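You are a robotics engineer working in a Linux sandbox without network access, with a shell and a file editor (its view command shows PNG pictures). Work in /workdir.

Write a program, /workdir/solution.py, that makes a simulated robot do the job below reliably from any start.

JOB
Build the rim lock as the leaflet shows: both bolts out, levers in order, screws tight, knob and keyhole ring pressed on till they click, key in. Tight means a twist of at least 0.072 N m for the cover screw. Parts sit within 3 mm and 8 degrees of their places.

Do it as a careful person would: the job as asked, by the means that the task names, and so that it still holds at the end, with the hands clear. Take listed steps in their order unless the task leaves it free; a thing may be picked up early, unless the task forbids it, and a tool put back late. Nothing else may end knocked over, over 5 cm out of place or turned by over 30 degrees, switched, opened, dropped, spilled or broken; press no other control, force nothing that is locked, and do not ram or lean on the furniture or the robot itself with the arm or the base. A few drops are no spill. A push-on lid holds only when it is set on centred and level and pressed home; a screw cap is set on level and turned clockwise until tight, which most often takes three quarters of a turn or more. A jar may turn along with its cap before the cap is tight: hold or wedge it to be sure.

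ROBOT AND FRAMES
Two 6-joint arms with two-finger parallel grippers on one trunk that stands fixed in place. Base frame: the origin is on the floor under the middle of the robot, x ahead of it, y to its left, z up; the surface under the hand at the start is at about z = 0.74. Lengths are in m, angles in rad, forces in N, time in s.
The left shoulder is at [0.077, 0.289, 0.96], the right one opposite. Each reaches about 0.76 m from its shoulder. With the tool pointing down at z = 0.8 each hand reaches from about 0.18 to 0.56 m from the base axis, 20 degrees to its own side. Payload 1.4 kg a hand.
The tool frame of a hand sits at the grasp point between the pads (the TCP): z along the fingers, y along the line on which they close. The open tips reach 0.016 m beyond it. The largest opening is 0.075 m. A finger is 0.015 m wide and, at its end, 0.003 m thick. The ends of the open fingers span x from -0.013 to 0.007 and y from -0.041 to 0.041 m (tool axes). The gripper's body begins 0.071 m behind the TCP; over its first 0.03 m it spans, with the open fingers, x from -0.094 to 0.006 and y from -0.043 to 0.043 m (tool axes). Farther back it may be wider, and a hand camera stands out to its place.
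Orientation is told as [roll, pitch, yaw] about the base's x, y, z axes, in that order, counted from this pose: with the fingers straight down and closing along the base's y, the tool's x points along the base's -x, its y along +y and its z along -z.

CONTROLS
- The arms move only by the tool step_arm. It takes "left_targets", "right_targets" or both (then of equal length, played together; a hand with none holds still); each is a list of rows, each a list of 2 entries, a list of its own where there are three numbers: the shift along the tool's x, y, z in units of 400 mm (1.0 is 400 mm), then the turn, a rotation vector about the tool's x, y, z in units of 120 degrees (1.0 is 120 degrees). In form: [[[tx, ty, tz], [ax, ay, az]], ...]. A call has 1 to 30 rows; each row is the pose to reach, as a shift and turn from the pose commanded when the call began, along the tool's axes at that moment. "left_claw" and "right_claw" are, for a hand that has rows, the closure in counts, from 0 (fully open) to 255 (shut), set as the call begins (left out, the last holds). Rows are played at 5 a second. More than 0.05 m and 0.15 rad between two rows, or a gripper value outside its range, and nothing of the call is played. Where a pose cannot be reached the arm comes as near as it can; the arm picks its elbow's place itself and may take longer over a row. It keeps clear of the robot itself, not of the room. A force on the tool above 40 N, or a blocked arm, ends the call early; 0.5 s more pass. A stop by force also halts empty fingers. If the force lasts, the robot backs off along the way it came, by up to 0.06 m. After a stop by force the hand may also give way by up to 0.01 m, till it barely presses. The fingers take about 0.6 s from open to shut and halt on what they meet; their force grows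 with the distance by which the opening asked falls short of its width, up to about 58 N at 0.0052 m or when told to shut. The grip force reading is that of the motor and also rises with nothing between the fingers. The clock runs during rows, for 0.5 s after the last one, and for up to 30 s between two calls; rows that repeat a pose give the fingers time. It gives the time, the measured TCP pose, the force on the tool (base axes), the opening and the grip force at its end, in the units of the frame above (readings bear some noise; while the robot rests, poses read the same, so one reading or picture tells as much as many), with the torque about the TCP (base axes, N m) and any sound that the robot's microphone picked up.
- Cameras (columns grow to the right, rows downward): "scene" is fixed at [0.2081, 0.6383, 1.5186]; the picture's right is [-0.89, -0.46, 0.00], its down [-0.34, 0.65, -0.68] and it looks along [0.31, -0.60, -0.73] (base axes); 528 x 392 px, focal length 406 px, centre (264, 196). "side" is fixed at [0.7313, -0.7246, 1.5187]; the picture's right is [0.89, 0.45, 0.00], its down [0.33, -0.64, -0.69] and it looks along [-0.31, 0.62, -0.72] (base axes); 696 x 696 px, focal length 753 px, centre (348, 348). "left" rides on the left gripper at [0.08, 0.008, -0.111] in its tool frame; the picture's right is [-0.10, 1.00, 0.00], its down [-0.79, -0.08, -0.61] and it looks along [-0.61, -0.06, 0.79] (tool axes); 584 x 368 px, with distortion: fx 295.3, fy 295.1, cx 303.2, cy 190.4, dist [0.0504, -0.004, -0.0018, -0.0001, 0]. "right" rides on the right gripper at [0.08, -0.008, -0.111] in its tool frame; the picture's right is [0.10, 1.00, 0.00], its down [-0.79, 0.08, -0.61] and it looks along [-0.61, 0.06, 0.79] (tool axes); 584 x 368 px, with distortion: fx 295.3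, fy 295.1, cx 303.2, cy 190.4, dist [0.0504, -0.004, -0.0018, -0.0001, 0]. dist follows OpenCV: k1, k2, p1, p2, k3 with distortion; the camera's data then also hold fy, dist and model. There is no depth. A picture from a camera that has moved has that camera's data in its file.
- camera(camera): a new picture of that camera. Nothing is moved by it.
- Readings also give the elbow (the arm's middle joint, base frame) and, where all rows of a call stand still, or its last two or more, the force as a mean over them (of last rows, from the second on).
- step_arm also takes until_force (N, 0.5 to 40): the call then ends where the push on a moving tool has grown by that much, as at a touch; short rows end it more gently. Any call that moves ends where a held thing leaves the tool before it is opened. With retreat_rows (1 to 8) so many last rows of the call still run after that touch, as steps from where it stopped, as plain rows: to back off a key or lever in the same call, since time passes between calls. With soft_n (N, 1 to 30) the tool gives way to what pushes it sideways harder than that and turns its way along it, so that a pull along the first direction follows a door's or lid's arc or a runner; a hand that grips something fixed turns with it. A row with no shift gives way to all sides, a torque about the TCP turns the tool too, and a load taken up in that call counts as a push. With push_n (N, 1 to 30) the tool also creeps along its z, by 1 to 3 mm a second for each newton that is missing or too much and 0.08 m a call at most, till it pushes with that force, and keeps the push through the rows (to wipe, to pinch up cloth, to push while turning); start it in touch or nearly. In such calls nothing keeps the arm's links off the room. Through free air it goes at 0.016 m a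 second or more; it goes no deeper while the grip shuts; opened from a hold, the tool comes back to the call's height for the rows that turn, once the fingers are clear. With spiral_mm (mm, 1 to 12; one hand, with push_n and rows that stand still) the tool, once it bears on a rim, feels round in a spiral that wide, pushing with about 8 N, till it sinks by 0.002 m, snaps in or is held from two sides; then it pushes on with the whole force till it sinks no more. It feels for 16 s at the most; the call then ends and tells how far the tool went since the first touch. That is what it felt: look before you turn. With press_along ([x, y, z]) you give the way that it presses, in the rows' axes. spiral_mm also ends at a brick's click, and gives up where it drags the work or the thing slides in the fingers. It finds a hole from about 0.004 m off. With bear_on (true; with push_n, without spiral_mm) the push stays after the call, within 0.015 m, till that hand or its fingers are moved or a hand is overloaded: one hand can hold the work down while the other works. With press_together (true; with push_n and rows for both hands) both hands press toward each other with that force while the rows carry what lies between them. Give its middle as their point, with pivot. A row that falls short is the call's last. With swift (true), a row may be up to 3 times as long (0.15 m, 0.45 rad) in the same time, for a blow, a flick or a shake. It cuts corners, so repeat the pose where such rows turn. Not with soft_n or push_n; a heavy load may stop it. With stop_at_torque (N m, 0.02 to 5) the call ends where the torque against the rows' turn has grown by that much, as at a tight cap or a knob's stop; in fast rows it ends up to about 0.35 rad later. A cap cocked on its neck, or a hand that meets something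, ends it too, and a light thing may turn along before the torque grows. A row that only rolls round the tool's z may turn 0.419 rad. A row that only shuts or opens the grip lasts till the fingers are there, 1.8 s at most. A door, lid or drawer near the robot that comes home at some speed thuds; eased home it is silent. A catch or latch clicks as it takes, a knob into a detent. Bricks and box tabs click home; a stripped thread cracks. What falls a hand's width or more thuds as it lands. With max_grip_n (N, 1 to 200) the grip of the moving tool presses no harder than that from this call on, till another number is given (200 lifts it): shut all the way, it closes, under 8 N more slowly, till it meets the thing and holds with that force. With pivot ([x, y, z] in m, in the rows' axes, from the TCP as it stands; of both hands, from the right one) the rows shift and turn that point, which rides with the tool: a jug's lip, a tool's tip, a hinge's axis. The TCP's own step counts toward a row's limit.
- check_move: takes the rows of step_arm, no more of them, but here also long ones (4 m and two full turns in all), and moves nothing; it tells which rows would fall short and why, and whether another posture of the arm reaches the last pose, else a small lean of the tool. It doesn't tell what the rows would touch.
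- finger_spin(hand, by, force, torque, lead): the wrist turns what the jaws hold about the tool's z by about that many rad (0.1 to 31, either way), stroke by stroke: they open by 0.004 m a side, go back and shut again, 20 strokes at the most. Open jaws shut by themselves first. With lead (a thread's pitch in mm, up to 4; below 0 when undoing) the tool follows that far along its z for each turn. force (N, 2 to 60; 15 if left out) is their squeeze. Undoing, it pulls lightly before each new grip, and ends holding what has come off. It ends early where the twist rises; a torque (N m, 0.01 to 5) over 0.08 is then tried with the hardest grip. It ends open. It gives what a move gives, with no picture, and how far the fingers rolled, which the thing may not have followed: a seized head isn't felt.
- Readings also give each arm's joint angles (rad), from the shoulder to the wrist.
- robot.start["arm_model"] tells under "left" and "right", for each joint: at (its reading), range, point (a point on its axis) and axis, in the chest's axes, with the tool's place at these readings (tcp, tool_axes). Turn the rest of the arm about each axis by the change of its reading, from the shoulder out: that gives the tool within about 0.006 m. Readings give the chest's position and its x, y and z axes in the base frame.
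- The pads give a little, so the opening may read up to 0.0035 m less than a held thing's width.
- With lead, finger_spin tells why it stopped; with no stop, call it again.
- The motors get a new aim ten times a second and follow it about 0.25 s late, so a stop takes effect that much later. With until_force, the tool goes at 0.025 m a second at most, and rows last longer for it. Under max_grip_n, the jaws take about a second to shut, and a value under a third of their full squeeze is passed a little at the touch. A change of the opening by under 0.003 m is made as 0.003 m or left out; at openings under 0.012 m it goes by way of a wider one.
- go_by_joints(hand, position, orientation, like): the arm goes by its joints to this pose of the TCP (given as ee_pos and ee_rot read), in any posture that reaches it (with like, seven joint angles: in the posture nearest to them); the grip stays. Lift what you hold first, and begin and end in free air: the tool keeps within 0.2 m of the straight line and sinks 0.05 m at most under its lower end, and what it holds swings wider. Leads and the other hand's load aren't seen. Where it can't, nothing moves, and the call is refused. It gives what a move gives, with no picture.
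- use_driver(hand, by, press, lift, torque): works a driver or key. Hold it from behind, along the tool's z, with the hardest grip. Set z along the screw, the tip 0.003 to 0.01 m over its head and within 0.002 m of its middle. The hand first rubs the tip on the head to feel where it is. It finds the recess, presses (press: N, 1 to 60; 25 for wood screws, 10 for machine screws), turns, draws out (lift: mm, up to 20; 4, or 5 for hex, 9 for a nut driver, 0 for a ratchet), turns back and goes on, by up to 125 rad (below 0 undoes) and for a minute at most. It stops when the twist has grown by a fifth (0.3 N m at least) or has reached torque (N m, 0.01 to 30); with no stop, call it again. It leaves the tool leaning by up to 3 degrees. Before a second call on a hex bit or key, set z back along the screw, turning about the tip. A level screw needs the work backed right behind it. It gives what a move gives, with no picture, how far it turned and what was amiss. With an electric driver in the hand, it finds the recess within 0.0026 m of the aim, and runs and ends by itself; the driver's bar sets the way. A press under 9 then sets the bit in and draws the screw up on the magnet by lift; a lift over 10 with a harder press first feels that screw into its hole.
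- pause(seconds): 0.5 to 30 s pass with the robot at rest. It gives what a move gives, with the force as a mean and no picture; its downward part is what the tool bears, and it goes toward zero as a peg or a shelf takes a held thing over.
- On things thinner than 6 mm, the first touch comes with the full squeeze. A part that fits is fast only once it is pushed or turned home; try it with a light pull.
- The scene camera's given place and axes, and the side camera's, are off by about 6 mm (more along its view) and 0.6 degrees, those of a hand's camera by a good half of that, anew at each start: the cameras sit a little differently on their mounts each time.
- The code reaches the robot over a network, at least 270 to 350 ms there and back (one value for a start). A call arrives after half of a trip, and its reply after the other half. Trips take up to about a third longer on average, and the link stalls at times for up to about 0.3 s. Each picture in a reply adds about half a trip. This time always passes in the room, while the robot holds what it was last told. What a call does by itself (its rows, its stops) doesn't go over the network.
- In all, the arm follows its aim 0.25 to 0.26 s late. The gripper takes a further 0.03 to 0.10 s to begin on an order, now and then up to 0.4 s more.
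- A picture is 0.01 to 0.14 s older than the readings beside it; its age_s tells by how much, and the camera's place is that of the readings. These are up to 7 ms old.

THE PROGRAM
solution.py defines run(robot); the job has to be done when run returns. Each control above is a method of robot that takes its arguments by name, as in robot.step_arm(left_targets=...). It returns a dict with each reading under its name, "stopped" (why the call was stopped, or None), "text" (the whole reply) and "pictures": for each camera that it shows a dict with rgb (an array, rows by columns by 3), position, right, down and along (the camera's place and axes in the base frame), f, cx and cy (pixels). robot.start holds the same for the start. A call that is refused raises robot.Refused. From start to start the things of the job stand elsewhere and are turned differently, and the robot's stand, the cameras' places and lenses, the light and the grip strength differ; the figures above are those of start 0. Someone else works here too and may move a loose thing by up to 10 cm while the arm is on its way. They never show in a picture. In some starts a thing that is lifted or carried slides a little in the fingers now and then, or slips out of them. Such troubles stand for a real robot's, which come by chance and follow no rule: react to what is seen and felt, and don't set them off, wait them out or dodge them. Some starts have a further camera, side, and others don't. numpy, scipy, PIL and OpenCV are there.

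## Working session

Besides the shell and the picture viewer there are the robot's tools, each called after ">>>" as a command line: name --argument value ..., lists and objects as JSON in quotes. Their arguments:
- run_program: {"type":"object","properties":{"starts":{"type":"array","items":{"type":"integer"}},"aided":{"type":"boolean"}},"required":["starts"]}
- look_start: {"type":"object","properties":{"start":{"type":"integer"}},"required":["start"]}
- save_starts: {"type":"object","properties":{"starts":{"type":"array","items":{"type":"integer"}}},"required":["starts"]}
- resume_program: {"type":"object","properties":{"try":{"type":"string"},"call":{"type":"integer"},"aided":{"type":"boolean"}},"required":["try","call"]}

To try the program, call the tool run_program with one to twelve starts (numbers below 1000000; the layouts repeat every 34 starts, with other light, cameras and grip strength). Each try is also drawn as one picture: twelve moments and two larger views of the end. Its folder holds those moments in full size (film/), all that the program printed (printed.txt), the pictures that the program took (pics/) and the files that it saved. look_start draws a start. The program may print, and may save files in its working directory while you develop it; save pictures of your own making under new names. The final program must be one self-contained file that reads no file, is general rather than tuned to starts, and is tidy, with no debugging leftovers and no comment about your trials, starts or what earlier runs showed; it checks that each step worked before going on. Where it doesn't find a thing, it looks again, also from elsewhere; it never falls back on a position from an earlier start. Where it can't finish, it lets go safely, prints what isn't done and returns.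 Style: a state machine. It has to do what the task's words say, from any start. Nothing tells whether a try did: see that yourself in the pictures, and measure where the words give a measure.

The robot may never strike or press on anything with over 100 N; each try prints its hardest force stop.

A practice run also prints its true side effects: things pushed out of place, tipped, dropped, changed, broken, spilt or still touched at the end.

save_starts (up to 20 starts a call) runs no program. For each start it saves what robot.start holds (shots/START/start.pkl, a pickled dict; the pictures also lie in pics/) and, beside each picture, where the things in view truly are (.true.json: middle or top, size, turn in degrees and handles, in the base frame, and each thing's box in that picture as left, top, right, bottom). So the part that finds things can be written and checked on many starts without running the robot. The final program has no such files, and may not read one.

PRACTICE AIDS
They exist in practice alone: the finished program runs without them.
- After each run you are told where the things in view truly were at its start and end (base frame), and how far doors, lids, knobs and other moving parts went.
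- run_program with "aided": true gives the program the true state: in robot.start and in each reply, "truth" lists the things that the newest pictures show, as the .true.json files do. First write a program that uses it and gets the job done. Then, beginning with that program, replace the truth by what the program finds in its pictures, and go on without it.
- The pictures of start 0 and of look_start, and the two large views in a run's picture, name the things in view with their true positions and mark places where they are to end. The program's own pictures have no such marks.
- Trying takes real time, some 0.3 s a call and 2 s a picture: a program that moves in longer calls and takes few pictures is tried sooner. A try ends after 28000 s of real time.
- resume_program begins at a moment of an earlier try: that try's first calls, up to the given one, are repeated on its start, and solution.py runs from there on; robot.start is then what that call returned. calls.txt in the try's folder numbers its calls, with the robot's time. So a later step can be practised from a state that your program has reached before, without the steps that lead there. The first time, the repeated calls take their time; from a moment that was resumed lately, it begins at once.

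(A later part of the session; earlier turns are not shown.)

```bash
cd /workdir && cp -r src bak/src_2310 && wc -l src/*.py && cat src/l_job.py
```

```text
    97 src/a_head.py
   288 src/b_shape.py
    87 src/c_shapes.py
   134 src/d_view.py
    80 src/d_wfit.py
   167 src/e_find.py
    65 src/e_kin.py
   360 src/f_arm.py
   219 src/g_parts.py
    84 src/h_calib.py
   212 src/i_bench.py
   256 src/j_plan.py
   148 src/k_hold.py
   194 src/k_hunt.py
    69 src/k_screw.py
   261 src/l_job.py
  2721 total


# ---------------------------------------------------------------- the job

class Job:
    """The state machine. Each state is a method that returns the next one, or None at the end."""
    PATIENCE = 12

    def __init__(self, robot):
        self.robot = robot
        self.bench = Bench([Arm(robot, side) for side in ("right", "left")])
        self.part = self.plan = self.hold = self.hunt = None
        self.last_seen = np.array([400.0, 0.0, TABLE])
        self.setbacks = 0

    def step(self, state):
        """Runs one state. A setback leads to recovery, and too many with one part to giving up."""
        try:
            return state()
        except (Setback, ValueError, self.robot.Refused) as setback:
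            print(f"{state.__name__}: {setback}")
            self.setbacks += 1
            return self.recover if self.setbacks <= self.PATIENCE else self.give_up

    @property
    def home(self):
        return self.bench.case.where @ self.part.home

    @property
    def leniency(self):
        """With each setback, a little less has to show of a part for it to count as seen."""
        return max(0.9 ** self.setbacks, 0.6)

    # ---- getting hold of a part

    def survey(self):
        for arm in self.bench.arms:
            arm.park()
        self.bench.survey()
        return self.next_part

    def next_part(self):
        self.part = next((part for part in self.bench.parts if not part.fitted), None)
        return self.finish if not self.part else self.find if self.part.where is None else self.choose

    def sighted(self, view):
        """Corrects the pose of the lying part by a close picture, and tells whether that shows it."""
        part = self.part
        doubt = sigmas((1.5, 1.5, 1), (2, 2, 3)) if part.tumbled else sigmas((1.5, 1.5, 0.5), (0.3, 0.3, 3))
        yaws = [0] if part.is_round(part.where) else steps(9, 3)
        score, where = track(self.bench.match([view], part, part.where), part.at_rest(part.where), pose(part.middle),
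                             doubt, (steps(7, 1), steps(7, 1), [0], [0], [0], yaws))
        if score > self.leniency * part.least_score:
            part.where = where
        return part.where is where

    def confirm(self, view):
        if not self.sighted(view):
            raise Setback(f"the {self.part.name} is not where it was")

    def choose(self):
        self.plan = Planner(self.bench, self.part).best()
        if not np.isfinite(self.plan.cost):
            raise Setback(f"no hand can get at the {self.part.name}")
        return self.pick if self.plan.drag is None else self.drag

    def drag(self):
        arm, part, grip = self.bench.use(self.plan.arm), self.part, self.plan.grip
        arm.set_opening(grip.width)
        arm.travel(shifted(part.where @ grip.tool, 20 * Z))
        self.confirm(arm.look())
        arm.move(shifted(part.where @ grip.tool, 3 * Z), 4.0)
        arm.drag(self.plan.drag)
        part.where = shifted(part.where, self.plan.drag)
        self.setbacks += 1
        return self.find if self.setbacks <= self.PATIENCE else self.give_up

    def pick(self):
        arm, part, grip = self.bench.use(self.plan.arm), self.part, self.plan.grip
        way = way_in(part.where @ grip.tool)
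        opening = roomiest_opening(part.where @ grip.tool, grip.width, grip.slack, self.bench.others())
        arm.set_opening(opening if opening >= grip.width + 11 else grip.width + 14)
        arm.travel(shifted(part.where @ grip.tool, 45 * way))
        self.confirm(arm.look())
        if opening < grip.width + 11:
            arm.set_opening(opening)
        arm.ease(shifted(part.where @ grip.tool, 18 * way))
        self.confirm(arm.look())
        arm.land(part.where @ grip.tool, way, 12)
        self.take_hold(arm, grip, part.where)
        self.hold.inspect(arm.look())
        arm.move(shifted(arm.tool, 45 * Z), 8.0)
        self.see_held()
        return self.fit if self.plan.stop is None else self.hand_over if self.plan.taker else self.set_down

    def take_hold(self, arm, grip, where):
        hold = Hold(self.bench, arm, self.part, grip, where)
        if not hold.firm:
            raise Setback(f"the fingers missed the {self.part.name}")
        self.hold = hold

    def see_held(self):
        """Looks at the part in the fingers, and returns the picture."""
        view, hidden = self.hold.arm.look(), self.part.shape.radius < 20 and not self.hold.grip.final
        if not self.hold.firm or self.hold.inspect(view) < (0 if hidden else 0.8 * self.leniency ** 3 * self.part.least_score):
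            raise Setback(f"the {self.part.name} is not in the fingers as it should be")
        return view

    def let_go(self, way):
        hold, self.hold = self.hold, None
        hold.let_go(way)

    def set_down(self):
        hold, stop, part = self.hold, self.plan.stop, self.part
        self.bench.use(hold.arm).travel(hold.tool_for(shifted(stop, 35 * Z)))
        hold.inspect(hold.arm.look())
        hold.arm.ease(*[hold.tool_for(shifted(stop, height * Z)) for height in (7, 5, 3, 1, 0, -1, -1.5)], force=0.6)
        self.let_go(40 * way_in(hold.arm.tool))
        part.lay(part.where, 5)
        return self.choose if not part.tumbled and self.sighted(hold.arm.look()) else self.find

    def hand_over(self):
        giving, taker, grip, part = self.hold, self.plan.taker, self.plan.taker_grip, self.part
        giver = giving.arm
        giver.travel(giving.tool_for(self.plan.stop))
        self.see_held()
        where, fingers = giving.where, [(shape, giver.tool @ place) for shape, place in hand_shapes(giver.opening)]
        taker.set_opening(roomiest_opening(where @ grip.tool, grip.width, grip.slack, [(part.shape, where), *fingers]))
        taker.travel(where @ grip.tool @ pose(-45 * Z))
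        for back in (18, 0):
            where = giving.seen_from(taker.look())
            taker.land(where @ grip.tool @ pose(-back * Z), -taker.tool[:3, 2], 10)
        self.take_hold(taker, grip, where)
        giving.let_go(-45 * giver.tool[:3, 2])
        self.hold.seen_from(giver.look())
        giver.park()
        self.see_held()
        return self.fit

    # ---- putting it in

    def sight_home(self):
        view = self.see_held()
        return self.bench.sight_lock(view, (self.part.shape, self.hold.where)) @ self.part.home

    def fit(self):
        hold, part, arm = self.hold, self.part, self.hold.arm
        if not Planner(self.bench, part).face_home(hold):
            raise Setback(f"the {part.name} sits badly in the fingers")
        arm.travel(hold.tool_for(shifted(self.home, Z * (part.entry + 18))))
        home = self.sight_home()
        for _ in range(4):
            arm.ease(hold.tool_for(shifted(home, Z * (part.entry + 7))))
            home = self.sight_home()
            if hold.feel_in(home):
                if part.slides:
                    hold.line_up(home)
                self.let_go(Z * (part.entry + 22))
                part.where = shifted(self.home, Z * (4 if part.finish == "screw" else 0))
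                return self.fasten
        raise Setback(f"the {part.name} would not go in")

    def fasten(self):
        if self.part.fast or not self.part.finish:
            return self.check
        return self.screw_down if self.part.finish == "screw" else self.press_home

    def press_home(self):
        part = self.part
        plan = Planner(self.bench, part).for_pressing()
        if not np.isfinite(plan.cost):
            raise Setback(f"no hand can press the {part.name} on")
        arm, grip = self.bench.use(plan.arm), plan.grip
        arm.set_opening(grip.width + grip.slack)
        arm.travel(shifted(self.home @ grip.tool, 25 * Z))
        home = shifted(self.bench.sight_lock(arm.look()) @ part.home, Z)
        arm.land(home @ grip.tool, Z, 12)
        self.take_hold(arm, grip, home)
        arm.press()
        if not arm.clicked:
            raise Setback(f"the {part.name} did not click")
        self.let_go(Z * (part.entry + 22))
        return self.check

    def screw_down(self):
        spinner = Spinner(self.bench, self.part)
        height = spinner.measure()
        for _ in range(7):
            spinner.run_down(max(height, 1.0))
            height = spinner.measure()
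            if height < 2 and spinner.tighten():
                self.part.fast = True
                return self.check
        raise Setback(f"the {self.part.name} would not tighten")

    def check(self):
        hunt = Hunt(self.bench, self.part, self.leniency)
        if not hunt.at_home():
            raise Setback(f"the {self.part.name} is not seen in its place")
        return self.accept(hunt)

    def accept(self, hunt):
        """Notes the part as fitted, and how the lock looks with it."""
        self.part.where, self.part.fitted = self.home, True
        self.bench.lock_views = [hunt.revisit(before).keep(self.bench.things) for before in self.bench.lock_views]
        self.plan, self.setbacks = None, 0
        return self.next_part

    # ---- setbacks

    def recover(self):
        """Gets the empty hands clear. A part that is still held is set down, and any other is looked for."""
        if self.plan:
            self.part.failed_grips += [grip.tool for grip in (self.plan.grip, self.plan.taker_grip) if grip]
            self.plan = None
        if self.hold:
            self.hold.arm.take(self.robot.pause(seconds=1))
            if not self.hold.firm:
                self.part.where, self.hold = self.hold.where, None
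        for arm in self.bench.arms:
            if not arm.parked and not (self.hold and self.hold.arm is arm):
                arm.withdraw()
        if self.part:
            return self.put_back if self.hold else self.find
        return self.next_part if self.bench.lock_views else self.survey

    def put_back(self):
        self.plan = Plan(stop=Planner(self.bench, self.part).way_down(self.hold))
        return self.set_down

    def find(self):
        part = self.part
        if part.where is not None:
            self.last_seen = part.middle
        hunt = self.hunt = self.hunt or Hunt(self.bench, part, self.leniency)
        found, self.hunt = hunt.find(self.last_seen), None
        if not found:
            raise Setback(f"the {part.name} was not found")
        if not part.is_in(self.home):
            return self.choose
        return self.fasten if part.finish and not part.fast else self.accept(hunt)

    def give_up(self):
        """Sets down what is held, gets the hands clear and says what is left to do."""
        if self.hold and self.step(self.put_back) == self.set_down:
            self.step(self.set_down)
        self.hold = None
        self.step(self.recover)
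        self.step(self.finish)
        print("Not done:", ", ".join(part.name for part in self.bench.parts if not part.fitted) or "parking the hands")

    def finish(self):
        for arm in self.bench.arms:
            arm.park()


def run(robot):
    job = Job(robot)
    state = job.survey
    while state:
        state = job.step(state)
```

```bash
cd /workdir && cat src/k_hold.py
```

```text
# ---------------------------------------------------------------- a part in a hand

def track(match, guess, frame, doubt, *searches, toll=0.0):
    """Score and pose of a thing that most likely lies at the guess, but may have moved within some ranges.

    A move has to improve the score by `toll` for each mm.
    """
    spreads = (1.5, 1, 0.7, 0.7)
    near = match.refine(guess, frame, doubt, spreads)
    best = match.score(near), near
    bar = 1.15 * best[0] + 0.03
    for ranges in searches:
        far = match.refine(match.search(guess, frame, *ranges), frame, 3 * doubt, spreads)
        score, way = match.score(far), np.linalg.norm(apply(far - near, match.shape.skin), axis=1).max()
        if score - toll * way > bar:
            best, bar = (score, far), score - toll * way
    return best


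class Hold:
    """A part between the fingers of one hand."""
    SPOTS = np.dstack(np.meshgrid(steps(4, 0.25), steps(4, 0.25)))
    SWINGS, BEARING, TURNING = (2.0, 3.5, 5.0, 5.0), 0.4, 1.15

    def __init__(self, bench, arm, part, grip, where):
        """Shuts the fingers on a part that is at `where`."""
        self.bench, self.arm, self.part, self.grip = bench, arm, part, grip
        off = inv(arm.tool) @ where @ grip.tool
        self.in_hand = self.seat = pose(off[:3, 3] * (1, 0, 1), rot(rotvec(off[:3, :3]) * Y)) @ inv(grip.tool)
        arm.clicked = part.fast = False
        self.centre_search((0, 0))
        if grip.width < 13:
            arm.set_opening(0, 3)
        arm.set_opening(0)

    def bear(self):
        self.arm.load, self.arm.weight = apply(self.in_hand, self.part.shape.some(200)), self.part.weight

    @property
    def where(self):
        return self.arm.tool @ self.in_hand

    @property
    def firm(self):
        return max(0.85 * self.grip.width - 4.3, 0.6) < self.arm.opening < self.grip.width + 2

    def tool_for(self, where):
        return where @ inv(self.in_hand)

    def inspect(self, view):
        """Measures how the part sits in the fingers, starting from where it was last seen to come to rest."""
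        tool, where = self.arm.tool, self.arm.tool @ self.seat
        up = (where[:3, :3] @ self.part.home[2, :3]) if self.grip.final else Z
        frame = pose(apply(tool, Z * 10), np.c_[unit(np.cross(tool[:3, 1], up)), tool[:3, 1],
                                                unit(np.cross(np.cross(tool[:3, 1], up), tool[:3, 1]))])
        large = self.part.shape.radius > 20
        slips = [(steps(6, 1), steps(1, 1), steps(6, 2), [0], steps(12, 2), steps(2, 2)),
                 (steps(2, 1), steps(1, 1), steps(2, 2), [0], steps(6, 2), steps(20, 1))] if large else []
        score, where = track(self.bench.match([view], self.part, where), where, frame,
                             sigmas((0.7, 0.4, 0.6), (0.7, 1.5, 1.5)), *slips, toll=0.006)
        self.in_hand = inv(tool) @ where
        shift, angle = self.part.apart(self.seat, self.in_hand)
        if large and (shift > 1.5 or angle > 2.5):
            self.seat = self.in_hand
        self.part.where = None
        self.bear()
        return score

    def seen_from(self, view):
        """Measures how the part sits in the fingers from the other hand's picture, and tells its pose in that picture."""
        guess, fingers = self.arm.tool, hand_shapes(self.arm.opening)[:2]
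        match = Match([view], Group((self.part.shape, self.in_hand), *fingers))
        frame = pose(apply(guess, TIPS), view.camera[:3, :3])
        tool = match.search(guess, frame, steps(9, 1), steps(9, 1), steps(6, 3) + 3, [0], [0], steps(2, 2))
        tool = match.refine(tool, frame, sigmas(2, 1))
        sight = unit(apply(tool, TIPS) - view.eye)
        tool = shifted(tool, sight * (sight @ twist_between(tool, guess, TIPS)[:3]))    # the motors tell the distance better
        match = Match([view], self.part.shape, [(shape, tool @ where) for shape, where in fingers])
        _, where = track(match, tool @ self.in_hand, tool @ pose(10 * Z), sigmas((1, 0.5, 1), (0.5, 2, 1)),
                         (steps(4, 1), [0], steps(4, 1), [0], steps(10, 1), [0]), toll=0.006)
        self.in_hand = self.seat = inv(tool) @ where
        return where

    # ---- feeling it into its place

    def offset(self, home):
        return apply(self.where, self.part.tip) - apply(home, self.part.tip)

    def centre_search(self, spot):
        """Sets how likely the way in is to lie at each of the spots."""
        self.belief = 1 / (1 + ((self.SPOTS - spot) ** 2).sum(-1) / 4) ** 2

    def stir(self, home, spot, heights, swings, forces):
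        """Circles about a spot at some heights, twisting a little and bearing down, and tells where the part ends up."""
        part, arm, phases = self.part, self.arm, self.TURNING * np.arange(len(heights))
        tip = apply(home, part.tip)
        twist = min(0.8 / np.linalg.norm((apply(home, part.shape.skin) - tip)[:, :2], axis=1).max(), 0.09) / 4
        tools = [self.tool_for(nudged(home, np.r_[spot + swing * np.array([np.cos(phase), np.sin(phase)]),
                                                  height, 0, 0, twist * swing * np.sin(0.7 * phase)], tip))
                 for height, swing, phase in zip(heights, swings, phases)]
        arm.rock(arm.aims_for([arm.tool, *tools], np.r_[0, forces], apply(self.in_hand, part.tip)))
        return self.offset(home)

    def tap(self, home, spot, rim, swing):
        """Comes down on a rim, and slides over it in a widening spiral with a light load."""
        rows = np.arange(28)
        return self.stir(home, spot, rim + np.interp(rows, (0, 2, 20, 27), (3, -1, -1, -2.5)),
                         np.interp(rows, (1, 18, 21, 27), (0, swing, swing, 0)),
                         np.interp(rows, (0, 2, 20, 27), (0, self.BEARING, self.BEARING, 1)))

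    def push(self, home, start):
        rows = np.arange(10)
        return self.stir(home, start[:2], np.interp(rows, (-1, 4), (start[2], max(start[2] - 6, self.part.drop))),
                         np.interp(rows, (-1, 3, 9), (0, 1.5, 0)), np.interp(rows, (2, 8), (0, 1)))

    def feel_in(self, home):
        """Works the part down as far as it goes, trying again beside where it is held up, and tells whether it is in."""
        part, height = self.part, self.part.entry
        for swing in self.SWINGS:
            spot = self.SPOTS.reshape(-1, 2)[ndimage.gaussian_filter(self.belief, 2).argmax()]
            at = self.tap(home, spot, height, swing)
            if height - at[2] > 4:
                self.centre_search(np.clip(0.7 * at[:2], -1.5, 1.5))
            while height - at[2] > 1.5 and at[2] > part.drop + 0.5:
                height, at = at[2], self.push(home, at)
            if (height := at[2]) < part.enough:
                return True
            self.belief *= 1 - 0.6 * np.exp(-((self.SPOTS - spot) ** 2).sum(-1) / swing) * (swing > 2)
        return False

    def line_up(self, home):
        """Shifts a bolt, which is free to slide in its place, till it stands out as far as it should."""
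        for _ in range(5):
            if abs(short := 0.4 - self.offset(home) @ home[:3, 0]) < 0.7:
                break
            goal = shifted(self.arm.tool, short * home[:3, 0] - Z)
            self.arm.ease(*glide(shifted(goal, 5 * Z), goal, 2.0, True), force=0.5)

    def let_go(self, way):
        """Opens the fingers as far as there is room, and takes them away."""
        arm = self.arm
        self.part.where, self.part.fast = self.where, arm.clicked
        arm.play([arm.reading] * 2)
        arm.set_opening(roomiest_opening(arm.tool, self.grip.width, RELEASE, self.bench.others(self.part)))
        arm.unload()
        arm.move(shifted(arm.tool, way), 8.0)
```

```bash
cd /workdir && cat src/g_parts.py && cat src/c_shapes.py
```

```text
# ---------------------------------------------------------------- the parts and how to hold them

PAD = np.array([(x, 0, z) for z in np.arange(16, -12, -0.25) for x in np.arange(-27, 5.6, 0.25)
                if x >= -5.2 - (16 - z) * 0.8])
TILTS = steps(60, 7.5)
SPINS = [flat(0, 0, 0, yaw) for yaw in range(0, 360, 15)]


@dataclass
class Grip:
    tool: np.ndarray    # the tool's pose in the part's frame
    width: float
    slack: float        # how much wider than that the fingers come to it
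    cost: float
    final: bool         # the part can be put home in this grip


def pinches(point, across, width, beyond, cost=0.0, final=True, down=-Z, tilts=TILTS, leans=(0,), slack=8.0):
    """Grips that close along `across` on a point, with the fingertips that far beyond it."""
    grips = []
    for tilt in tilts:
        r = turn(Y, tilt)
        depths = PAD @ r[2]
        spot = PAD[np.abs(depths - depths.max() + beyond) < 0.2].mean(0)
        for y, lean in itertools.product((across, -across), leans):
            axes = np.c_[np.cross(y, down), y, down] @ turn(X, lean)
            grips.append(Grip(pose(point - axes @ r @ spot, axes @ r), width, slack,
                              cost + (lean / 12) ** 2, final and not lean))
    return grips


def round_about(point, width, beyond, yaws, cost=0.0):
    return [grip for yaw in yaws for grip in pinches(point, turn(Z, yaw) @ X, width, beyond, cost)]


def any_way(point, across, width, beyond, cost=1.0, down=-Z):
    """Grips from all sides on a line through a part. They only serve to carry it."""
    return [grip for quarter in range(4) for grip in pinches(point, across, width, beyond, cost, False,
                                                             turn(across, 90 * quarter) @ down, steps(45, 15), (-15, 0, 15))]


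def askew(point, width, beyond, down):
    """Grips on a lying rod that bring it round as the fingers close."""
    return [grip for skew in (-40, -20, 20, 40)
            for grip in pinches(point, turn(down, skew) @ X, width, beyond, 1.5 + (skew / 25) ** 2, False, down,
                                steps(45, 15), (-15, 0, 15), 10 + abs(skew) / 4)]


def lying(shape, rotation=np.eye(3), height=0.0):
    """The pose in which a shape, so turned, rests with its middle over the origin."""
    corners = np.vstack(shape.corners) @ rotation.T
    low, high = corners.min(0), corners.max(0)
    return pose((*-(low + high)[:2] / 2, height - low[2]), rotation)


@dataclass(eq=False)
class Thing:
    """Something on the bench, and how to know it in a picture."""
    name: str
    shape: Shape
    colour: str
    rests: list = None          # poses in which it may lie, the likeliest first
    mark: Shape = None          # the piece of it that has the colour, if not all
    ground: str = "table"       # what is seen round that piece; None for anything else
    cue: str = "shade"          # what shows its edges best against the table
    rock: float = 0.0           # mm and degrees by which it may lie off its resting pose
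    twins: list = None          # turns that leave it as it was
    where: np.ndarray = None
    tumbled: bool = False       # it lies in none of its resting poses

    def __post_init__(self):
        self.rests = self.rests or [lying(self.shape)]
        self.twins = np.array(self.twins or [pose()])

    @property
    def middle(self):
        return apply(self.where, self.shape.centre)

    @property
    def looseness(self):
        """The spread of its pose, in base axes, about a fair guess of where it lies."""
        return sigmas((5, 5, self.rock or 0.3), (self.rock or 0.2, self.rock or 0.2, 8))

    @property
    def least_score(self):
        """The share of its edges that has to show for it to count as seen."""
        return {"steel": 0.15, "brass": 0.35, "any": 0.45}.get(self.colour, 0.28)

    def nearest_rest(self, where):
        """The resting pose that is nearest to a fitted one."""
        rest, twin = min(itertools.product(self.rests, self.twins), key=lambda pair: np.linalg.norm(
            (pair[0][2] - (where @ pair[1])[2] + (0, 0, 0, TABLE)) * (50, 50, 50, 1)))
        turned = (where @ twin)[:3, :3] @ rest[:3, :3].T
        place = flat(0, 0, TABLE, heading(turned[:2, 0] + turned[1::-1, 1] * (1, -1))) @ rest @ inv(twin)
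        return shifted(place, (apply(where, self.shape.centre) - apply(place, self.shape.centre)) * (1, 1, 0))

    def rests_at(self, where, within):
        """Tells whether a pose is within about so many mm of a resting one."""
        shift, angle = self.apart(where, self.nearest_rest(where))
        return shift < within + self.rock and angle < within * (2 + 40 / self.shape.radius) + self.rock

    def at_rest(self, where):
        return where if self.rock or self.tumbled else self.nearest_rest(where)

    def lay(self, where, within):
        """Takes it to lie at a pose, or in the nearest resting pose if that is within so many mm."""
        self.tumbled = not self.rests_at(where, within)
        self.where = self.at_rest(where)

    def is_round(self, where):
        return len(self.twins) >= len(SPINS) and abs(where[2, 2]) > 0.9

    def apart(self, a, b):
        """By how many mm and degrees two poses of it differ."""
        shift = np.linalg.norm(twist_between(a, b, self.shape.centre)[:3])
        if len(self.twins) >= len(SPINS):
            cosine = a[:3, 2] @ b[:3, 2]
            return shift, np.degrees(np.arccos(min(1.0, abs(cosine) if self.shape in (SPRING, RING) else cosine)))
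        return shift, min(angle_between(a @ twin, b) for twin in self.twins)


@dataclass(eq=False)
class Part(Thing):
    """A piece of the lock, and how it goes in."""
    home: np.ndarray = None     # its pose in the case's frame
    entry: float = 0.0          # how far above its home it begins to be guided
    drop: float = 0.0           # how far above its home the fingers may stop
    enough: float = 2.5         # up to this far above its home it may be let go
    proud: float = 2.2          # up to this far above its home it counts as being in, if not yet fast
    weight: float = 0.2
    slides: bool = False        # nothing holds it in its place along its x
    tip: tuple = (0, 0, 0)      # the point of it that has the least room going in
    grips: list = None
    finish: str = None          # "screw" or "press", if it has to be made fast
    failed_grips: list = field(default_factory=list)
    fast: bool = False
    fitted: bool = False

    def is_in(self, home):
        """Tells whether it has gone into its place, whether or not it has been made fast."""
        shift = twist_between(home, self.where, self.shape.centre)
        return np.hypot(*shift[:2]) < 2.4 and -2.5 < shift[2] < self.proud and self.apart(home, self.where)[1] < 6.5

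    def shunned(self, tools):
        """An extra cost on the grips that are like one that has failed."""
        return sum(1.5 * np.exp(((tools[:, :3, :3] * t[:3, :3]).sum((1, 2)) - 3) * 4) for t in self.failed_grips)


def fixtures():
    return (Thing("case", CASE, "dark", [pose()], mark=Shape(box(-75, 75, -56, 56, 8, RIM)), ground="warm"),
            Thing("lever rack", RACK, "warm"), Thing("spindle stand", STAND, "warm"),
            Thing("screwdriver", DRIVER, "any", [lying(DRIVER, turn(Y, 92))], ground=None, twins=SPINS))


def works():
    """The parts that go into the case, in the leaflet's order."""
    yield Part("deadbolt", DEADBOLT, "brass", home=pose((*PIVOT, FLOOR)), entry=19, weight=1.45, slides=True, tip=(30, 0, 0),
               grips=pinches((78, 0, 9), Y, 24, 3) + pinches((101, 0, 10), Y, 24, 2, 1)
               + pinches((88.5, 0, 10), X, 36.1, 4, 0.3) + any_way((80, 0, 8), Y, 24, 3)
               + any_way((80, 0, 8), Z, 16, 3, down=Y) + any_way((35, 0, 1.5), Y, 20, 2, 2))
    tail = Shape(Prism(arc(0, 0, 9.5, 98, 262) + [(31, -13.8), (31, 10), (20.3, 12.3)], 0, 3))
    flat_grips = (pinches((42, 0, 1.5), Y, 28, 2.0) + pinches((42, 0, 1.5), Y, 28, 1.3, 0.5)
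                  + pinches((12.4, 0, 1.5), X, 43.8, 1.3, 6, False, slack=4.5)
                  + pinches((60, 0, 1.5), X, 8, 1.3, 3.5, False, slack=4.5)
                  + any_way((42, 0, 1.5), Y, 28, 2.5, 2) + any_way((55, 0, 1.5), Y, 28, 1.5, 2)
                  + any_way((0, 0, 1.5), Y, 19.2, 1.5, 2) + any_way((20, 0, 1.5), Z, 3, 0.5, 2, Y))
    for k, colour in enumerate(("red", "yellow", "green", "blue", "white")):
        yield Part(f"{colour} lever", LEVER, colour, [lying(LEVER, height=14), lying(LEVER)], tail, None,
                   home=pose((*PIVOT, 15 + 3 * k)), entry=16 - 3 * k, drop=0.3, enough=min(4, 14.4 - 3 * k), weight=0.4,
                   grips=flat_grips)
    yield Part("latch", LATCH, "brass", home=pose((-55.5, LATCH_LINE, FLOOR)), entry=19, weight=0.85, slides=True, tip=(85, 0, 0),
               grips=pinches((66, 0, 1.8), Y, 10, 1.8, 0.5) + pinches((127.5, 7, 11), X, 34, 2.5, 0.5)
               + any_way((119, 0, 8), Y, 20, 3, 0.5) + any_way((119, 0, 8), Z, 16, 3, down=Y)
               + any_way((85, 0, 1.8), Y, 10, 1.8))
    yield Part("follower", FOLLOWER, "brass", home=flat(*HUB, FLOOR, -90), entry=9, enough=3,
               grips=round_about((0, 0, 15.3), 17.8, 2.7, range(0, 180, 15), 0.4)
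               + round_about((0, 0, 13), 17.8, 4, range(60, 121, 15)) + any_way((0, 0, 9), Y, 17.8, 3)
               + any_way((0, 0, 9), Z, 18, 3, down=Y) + any_way((23, 0, 9.5), Y, 7, 2.5, 2))
    yield Part("spring", SPRING, "steel", [lying(SPRING, turn(Y, 90), 0.4)], cue="tint",
               twins=[spin @ pose(r=turn(X, flip)) for spin in SPINS[::2] for flip in (0, 180)],
               home=pose((40.5, LATCH_LINE, 21.5), turn(Y, 90)), entry=12.5, drop=2, enough=4.5, proud=5.7,
               grips=pinches((0, 0, 0), Y, 12, 2.5, down=X) + pinches((0, 0, 0), Y, 12, 2.5, 0.7, down=X, slack=4.5)
               + any_way((0, 0, 8), Y, 12, 3) + pinches((0, 0, 0), Z, 27, 3.5, 2, False, down=X))


def trim():
    """The cover and what goes onto it, in the leaflet's order."""
    yield Part("cover", COVER, "dark", [lying(COVER, height=8)], rock=12, home=pose((0, 0, RIM)), entry=4.3,
               enough=2, weight=2.9, tip=(-46, 0, 0),
               grips=[grip for off in steps(75, 15) for grip in round_about((*HUB, 9), 23.8, 5, [22 + off], (off / 35) ** 2)])
    level = turn(X, 79.5) @ -Z
    by_head = (pinches((0, 0, 15.9), X, 8.8, 3.5, tilts=[0]) + pinches((0, 0, 15.9), X, 8.8, 4, 1, down=level)
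               + pinches((0, 0, 15.9), X, 8.8, 3.2, 1.2, False, level, leans=steps(20, 10))
               + askew((0, 0, 15.9), 8.8, 3.2, level)
               + pinches((0, 0, 8.9), np.cross(level, X), 17.8, 2.4, 3, False, level, steps(45, 15), (-15, 0, 15)))
    for name, hole in zip(("first", "second"), SCREW_HOLES):
        yield Part(f"{name} screw", SCREW, "steel", [lying(SCREW, turn(X, -79.5))], cue="tint", twins=SPINS,
                   home=pose((*hole, LID - 14)), entry=14, drop=6, enough=8.5, proud=9.5, grips=by_head, finish="screw")
    yield Part("spindle", SPINDLE, "steel", twins=SPINS[::6], home=flat(*HUB, FLOOR), entry=33.5, enough=6,
               grips=round_about((0, 0, 47), 7.7, 7, range(0, 90, 15)) + pinches((0, 0, 49), X, 7.7, 3.5, 1, down=Y)
               + any_way((0, 0, 20), X, 8, 3.5))
    yield Part("rose", ROSE, "brass", twins=SPINS, home=pose((*HUB, LID)), entry=11.5, enough=4, weight=0.45,
               grips=pinches((0, 0, 1.2), X, 46, 1.2) + pinches((0, 0, 1.2), X, 46, 3, 1, False, Z)
               + pinches((0, 0, 1.2), X, 46, 3, 2, False, Y))
    yield Part("keyhole ring", RING, "brass", twins=[spin @ flip for spin in SPINS for flip in (pose(), pose(9 * Z, turn(X, 180)))],
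               home=pose((*RING_SEAT, LID)), entry=4.2, proud=3.5, finish="press",
               grips=pinches((0, 0, 6.3), X, 32, 3.2) + pinches((0, 0, 4.5), X, 32, 3, 1, False, Y))
    yield Part("knob", KNOB, "white", twins=SPINS, home=pose((*HUB, 45.5)), entry=20.5, enough=15, proud=16, weight=1.4,
               finish="press", grips=pinches((0, 0, 32.3), X, 48.8, 10) + any_way((0, 0, 32.3), X, 48.8, 8)
               + any_way((0, 0, 8), X, 22.4, 4) + [grip for slope, width in ((30, 45.2), (45, 41.3), (60, 36.9)) for grip in pinches(
                   (0, 0, 32.3), turn(Y, slope) @ X, width, 8, slope / 12, False, turn(Y, slope) @ -Z, steps(75, 7.5))])
    level, aside = turn(X, 97) @ -Z, np.arange(-45, 1, 7.5)    # at these tilts the camera sees the shank from the side
    yield Part("key", KEY, "steel", [lying(KEY, turn(X, -97))], cue="tint", home=pose((*KEYHOLE, FLOOR)), entry=26, enough=3,
               grips=pinches((0, 0, 76), Y, 3.6, 13, tilts=aside) + pinches((0, 0, 73.5), X, 32, 7, 0.5, tilts=aside)
               + pinches((0, 0, 76), Y, 3.6, 13, 5) + pinches((0, 0, 73.5), X, 32, 7, 5)
               + [grip for z in (38, 26) for grip in pinches((0, 0, z), X, 6, 4, (38 - z) / 12, False, level, leans=steps(30, 10))]
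               + askew((0, 0, 38), 6, 4, level) + any_way((0, 0, 38), X, 6, 3, 1.5) + any_way((0, 0, 38), Y, 6, 3, 1.5))

# ---------------------------------------------------------------- the things on the bench
# The case's frame has its origin on the table, x toward the bolts and y toward the keyhole.

PIVOT, HUB, KEYHOLE, RING_SEAT = (-18, 12), (-44, -18), (8, 33), (8, 37)
SCREW_HOLES, DOWELS = ((-60, 30), (58, 43)), ((-26, 46), (-66, -46))
LATCH_LINE, FLOOR, RIM, LID = -38, 12, 31, 34
WIDEST = 75.0
LEAFLET_FOOT, LEAFLET_SLOPE, LEAFLET_TOP = 560, 0.55, 270    # it leans back, and stands no nearer than that
# Sections through a finger, in the tool's frame: z, x from, x to, y from, y to.
FINGER = np.array([(16, -5.2, 5.7, 0, 2.7), (-11.4, -29.6, 6.1, 0, 7.3), (-50, -63.5, 6.8, 3, 22.8),
                   (-65, -63.5, 8, 3, 24)])


def case_shape():
    wall = (arc(73, 54, 2, 0, 90) + arc(-73, 54, 2, 90, 180) + arc(-73, -54, 2, 180, 270) + arc(73, -54, 2, 270, 360)
            + [(75, -48.9), (71, -48.9), (71, -52), (-71, -52), (-71, 52), (71, 52), (71, 24.9), (75, 24.9)])
    solids = [Prism(rect(-100, 100, -75, 75, 5), 0, 8), box(-89, -77, -20, 20, 8, 16),
              Prism(rect(-75, 75, -56, 56, 2), 8, FLOOR), Prism(wall, FLOOR, RIM), box(71, 75, -27.1, -0.9, FLOOR, RIM),
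              post(*PIVOT, 2.7, FLOOR, 30.5, chamfer=0.6), post(-35.6, -48, 2, FLOOR, 26),
              post(*KEYHOLE, 6, FLOOR, 17, bore=3.9), post(*HUB, 12, FLOOR, 16, bore=10)]
    solids += [post(*xy, 5.9, FLOOR, RIM, bore=2.7) for xy in SCREW_HOLES]
    solids += [post(*xy, 2.4, FLOOR, 35.2, chamfer=0.6) for xy in DOWELS]
    for s in (1, -1):
        solids += [box(x, x + 24, *sorted((s * 57.4, s * 70.2)), 8, 16) for x in (-64, 40)]
        solids += [box(26, 50, *sorted((LATCH_LINE + s * 6.8, LATCH_LINE + s * 10)), FLOOR, 19.5),
                   box(20, 26, *sorted((LATCH_LINE + s * 5.4, LATCH_LINE + s * 10)), FLOOR, 27)]
    return Shape(*solids)


def cover_shape():
    keyhole = arc(*KEYHOLE, 3.95, 127, 413) + [(10.4, 45.6), (5.6, 45.6)]
    holes = [arc(*xy, 3.1) for xy in SCREW_HOLES + DOWELS] + [keyhole, arc(*HUB, 6.25)]
    return Shape(Prism(rect(-75, 75, -56, 56, 2), 0, 3, holes), post(*HUB, 11.9, 3, 14.5, bore=6.25),
                 Prism(arc(*RING_SEAT, 11.9), 3, 7.2, [keyhole]))


def lever_shape():
    outline = (arc(0, 0, 9.5, 98, 262) + [(32.5, -14)] + arc(61, -11, 3, 270, 360) + arc(61, 11, 3, 0, 90)
               + [(33.5, 14), (30, 10.2), (26.5, 9.2), (23, 10.2), (20.3, 12.3)])
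    return Shape(Prism(outline, 0, 3, [arc(0, 0, 3.35), rect(34.3, 41.8, -5.6, 5.6), rect(48.3, 56, -5.6, 5.6)]))


def key_shape():
    a = np.linspace(0, 2 * np.pi, 76)
    return Shape(post(0, 0, 2.8, 0, 62.5), box(-1.5, 1.5, 0, 11, 5.7, 17.7),
                 Wire(np.c_[12.35 * np.sin(a), 0 * a, 73.5 - 10.2 * np.cos(a)], 1.95))


def knob_shape():
    a = np.radians(np.linspace(-90, 90, 25))
    return Shape(post(0, 0, 11.2, 0, 30), Lathe(np.c_[24.6 * np.cos(a), 32.2 + 16.3 * np.sin(a)]))


def finger_shape(side):
    """One finger with its pad at y = 0."""
    corners = [[(x, side * y, z) for x in (x0, x1) for y in (y0, y1)] for z, x0, x1, y0, y1 in FINGER]
    return Shape(*[Hull(a + b) for a, b in zip(corners, corners[1:])])


def open_jaws(sign):
    """The outline of the open fingers and of the rails behind them, as the hand's own camera sees it."""
    finger = np.array([(-52.82, 39.7, -38), (-17.71, 37.5, 2.04), (-5.02, 37.5, 16.05), (5.71, 37.5, 16.05),
                       (5.71, 40.17, 16.05), (6.08, 44.77, -11.34), (6.56, 55.82, -39)])
    return Sketch(finger, finger * (1, -1, 1), [(8.21, sign * y, -64.24) for y in (4, 28)],
                  [(0.86, sign * y, -70.49) for y in (-6, -20)])


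CASE, COVER, LEVER, KEY, KNOB = case_shape(), cover_shape(), lever_shape(), key_shape(), knob_shape()
RACK = Shape(box(-18, 72, -145, 145, 0, 6), box(14.8, 19.2, -140, 140, 6, 14), box(55, 59.5, -140, 140, 6, 14))
STAND = Shape(box(-60, 20, -22, 22, 0, 18), box(20, 100.5, -22, 22, 0, 11))
DEADBOLT = Shape(Prism(rect(-9.5, 70.5, -10, 10), 0, 3, [arc(0, 0, 3.6, 90, 270) + arc(13.5, 0, 3.6, -90, 90)]),
                 box(70.5, 106.6, -12, 12, 0, 16), box(49.8, 53.8, -2, 2, 3, 19))
LATCH = Shape(box(0, 5.2, -5, 5, 0, 15.5), box(5.2, 110.5, -5, 5, 0, 3.5),
              Prism([(110.5, -10), (132.4, -10), (144.5, 6), (144.5, 10), (110.5, 10)], 0, 16))
FOLLOWER = Shape(post(0, 0, 8.9, 0, 18, bore=7), Prism(arc(0, 0, 8), 0, 18, [rect(-4.5, 4.5, -4.5, 4.5)]),
                 box(8, 31, -3.5, 3.5, 7, 12))
SPRING = Shape(post(0, 0, 5.6, -13.5, 13.5, bore=3.9))
SCREW = Shape(post(0, 0, 2.45, 0, 14), post(0, 0, 4.4, 14, 17.8, chamfer=0.6))
SPINDLE = Shape(box(-4, 4, -4, 4, 0, 34), post(0, 0, 3.85, 34, 54, chamfer=1))
ROSE = Shape(Lathe([(12.45, 0), (23, 0), (23, 2.2), (20.9, 4.9), (17, 7.2), (12.45, 7.6)]))
RING = Shape(post(0, 0, 16, 0, 9, bore=12.7))
RING.creases[:, 6:] = np.tile(np.sign(RING.creases[:, 2:3] - 4.5) * Z, 2)    # its walls mirror the dark cover
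DRIVER = Shape(Lathe([(0, 3), (9, 4), (14.5, 8), (16.5, 16), (16.3, 50), (13, 78), (12.7, 86), (13.5, 100), (11, 106),
                      (2.5, 107), (2.5, 203), (0, 207)]))
FINGERS = {side: finger_shape(side) for side in (1, -1)}
PALM = Shape(box(-94, 9, -46, 46, -100, -50))
```

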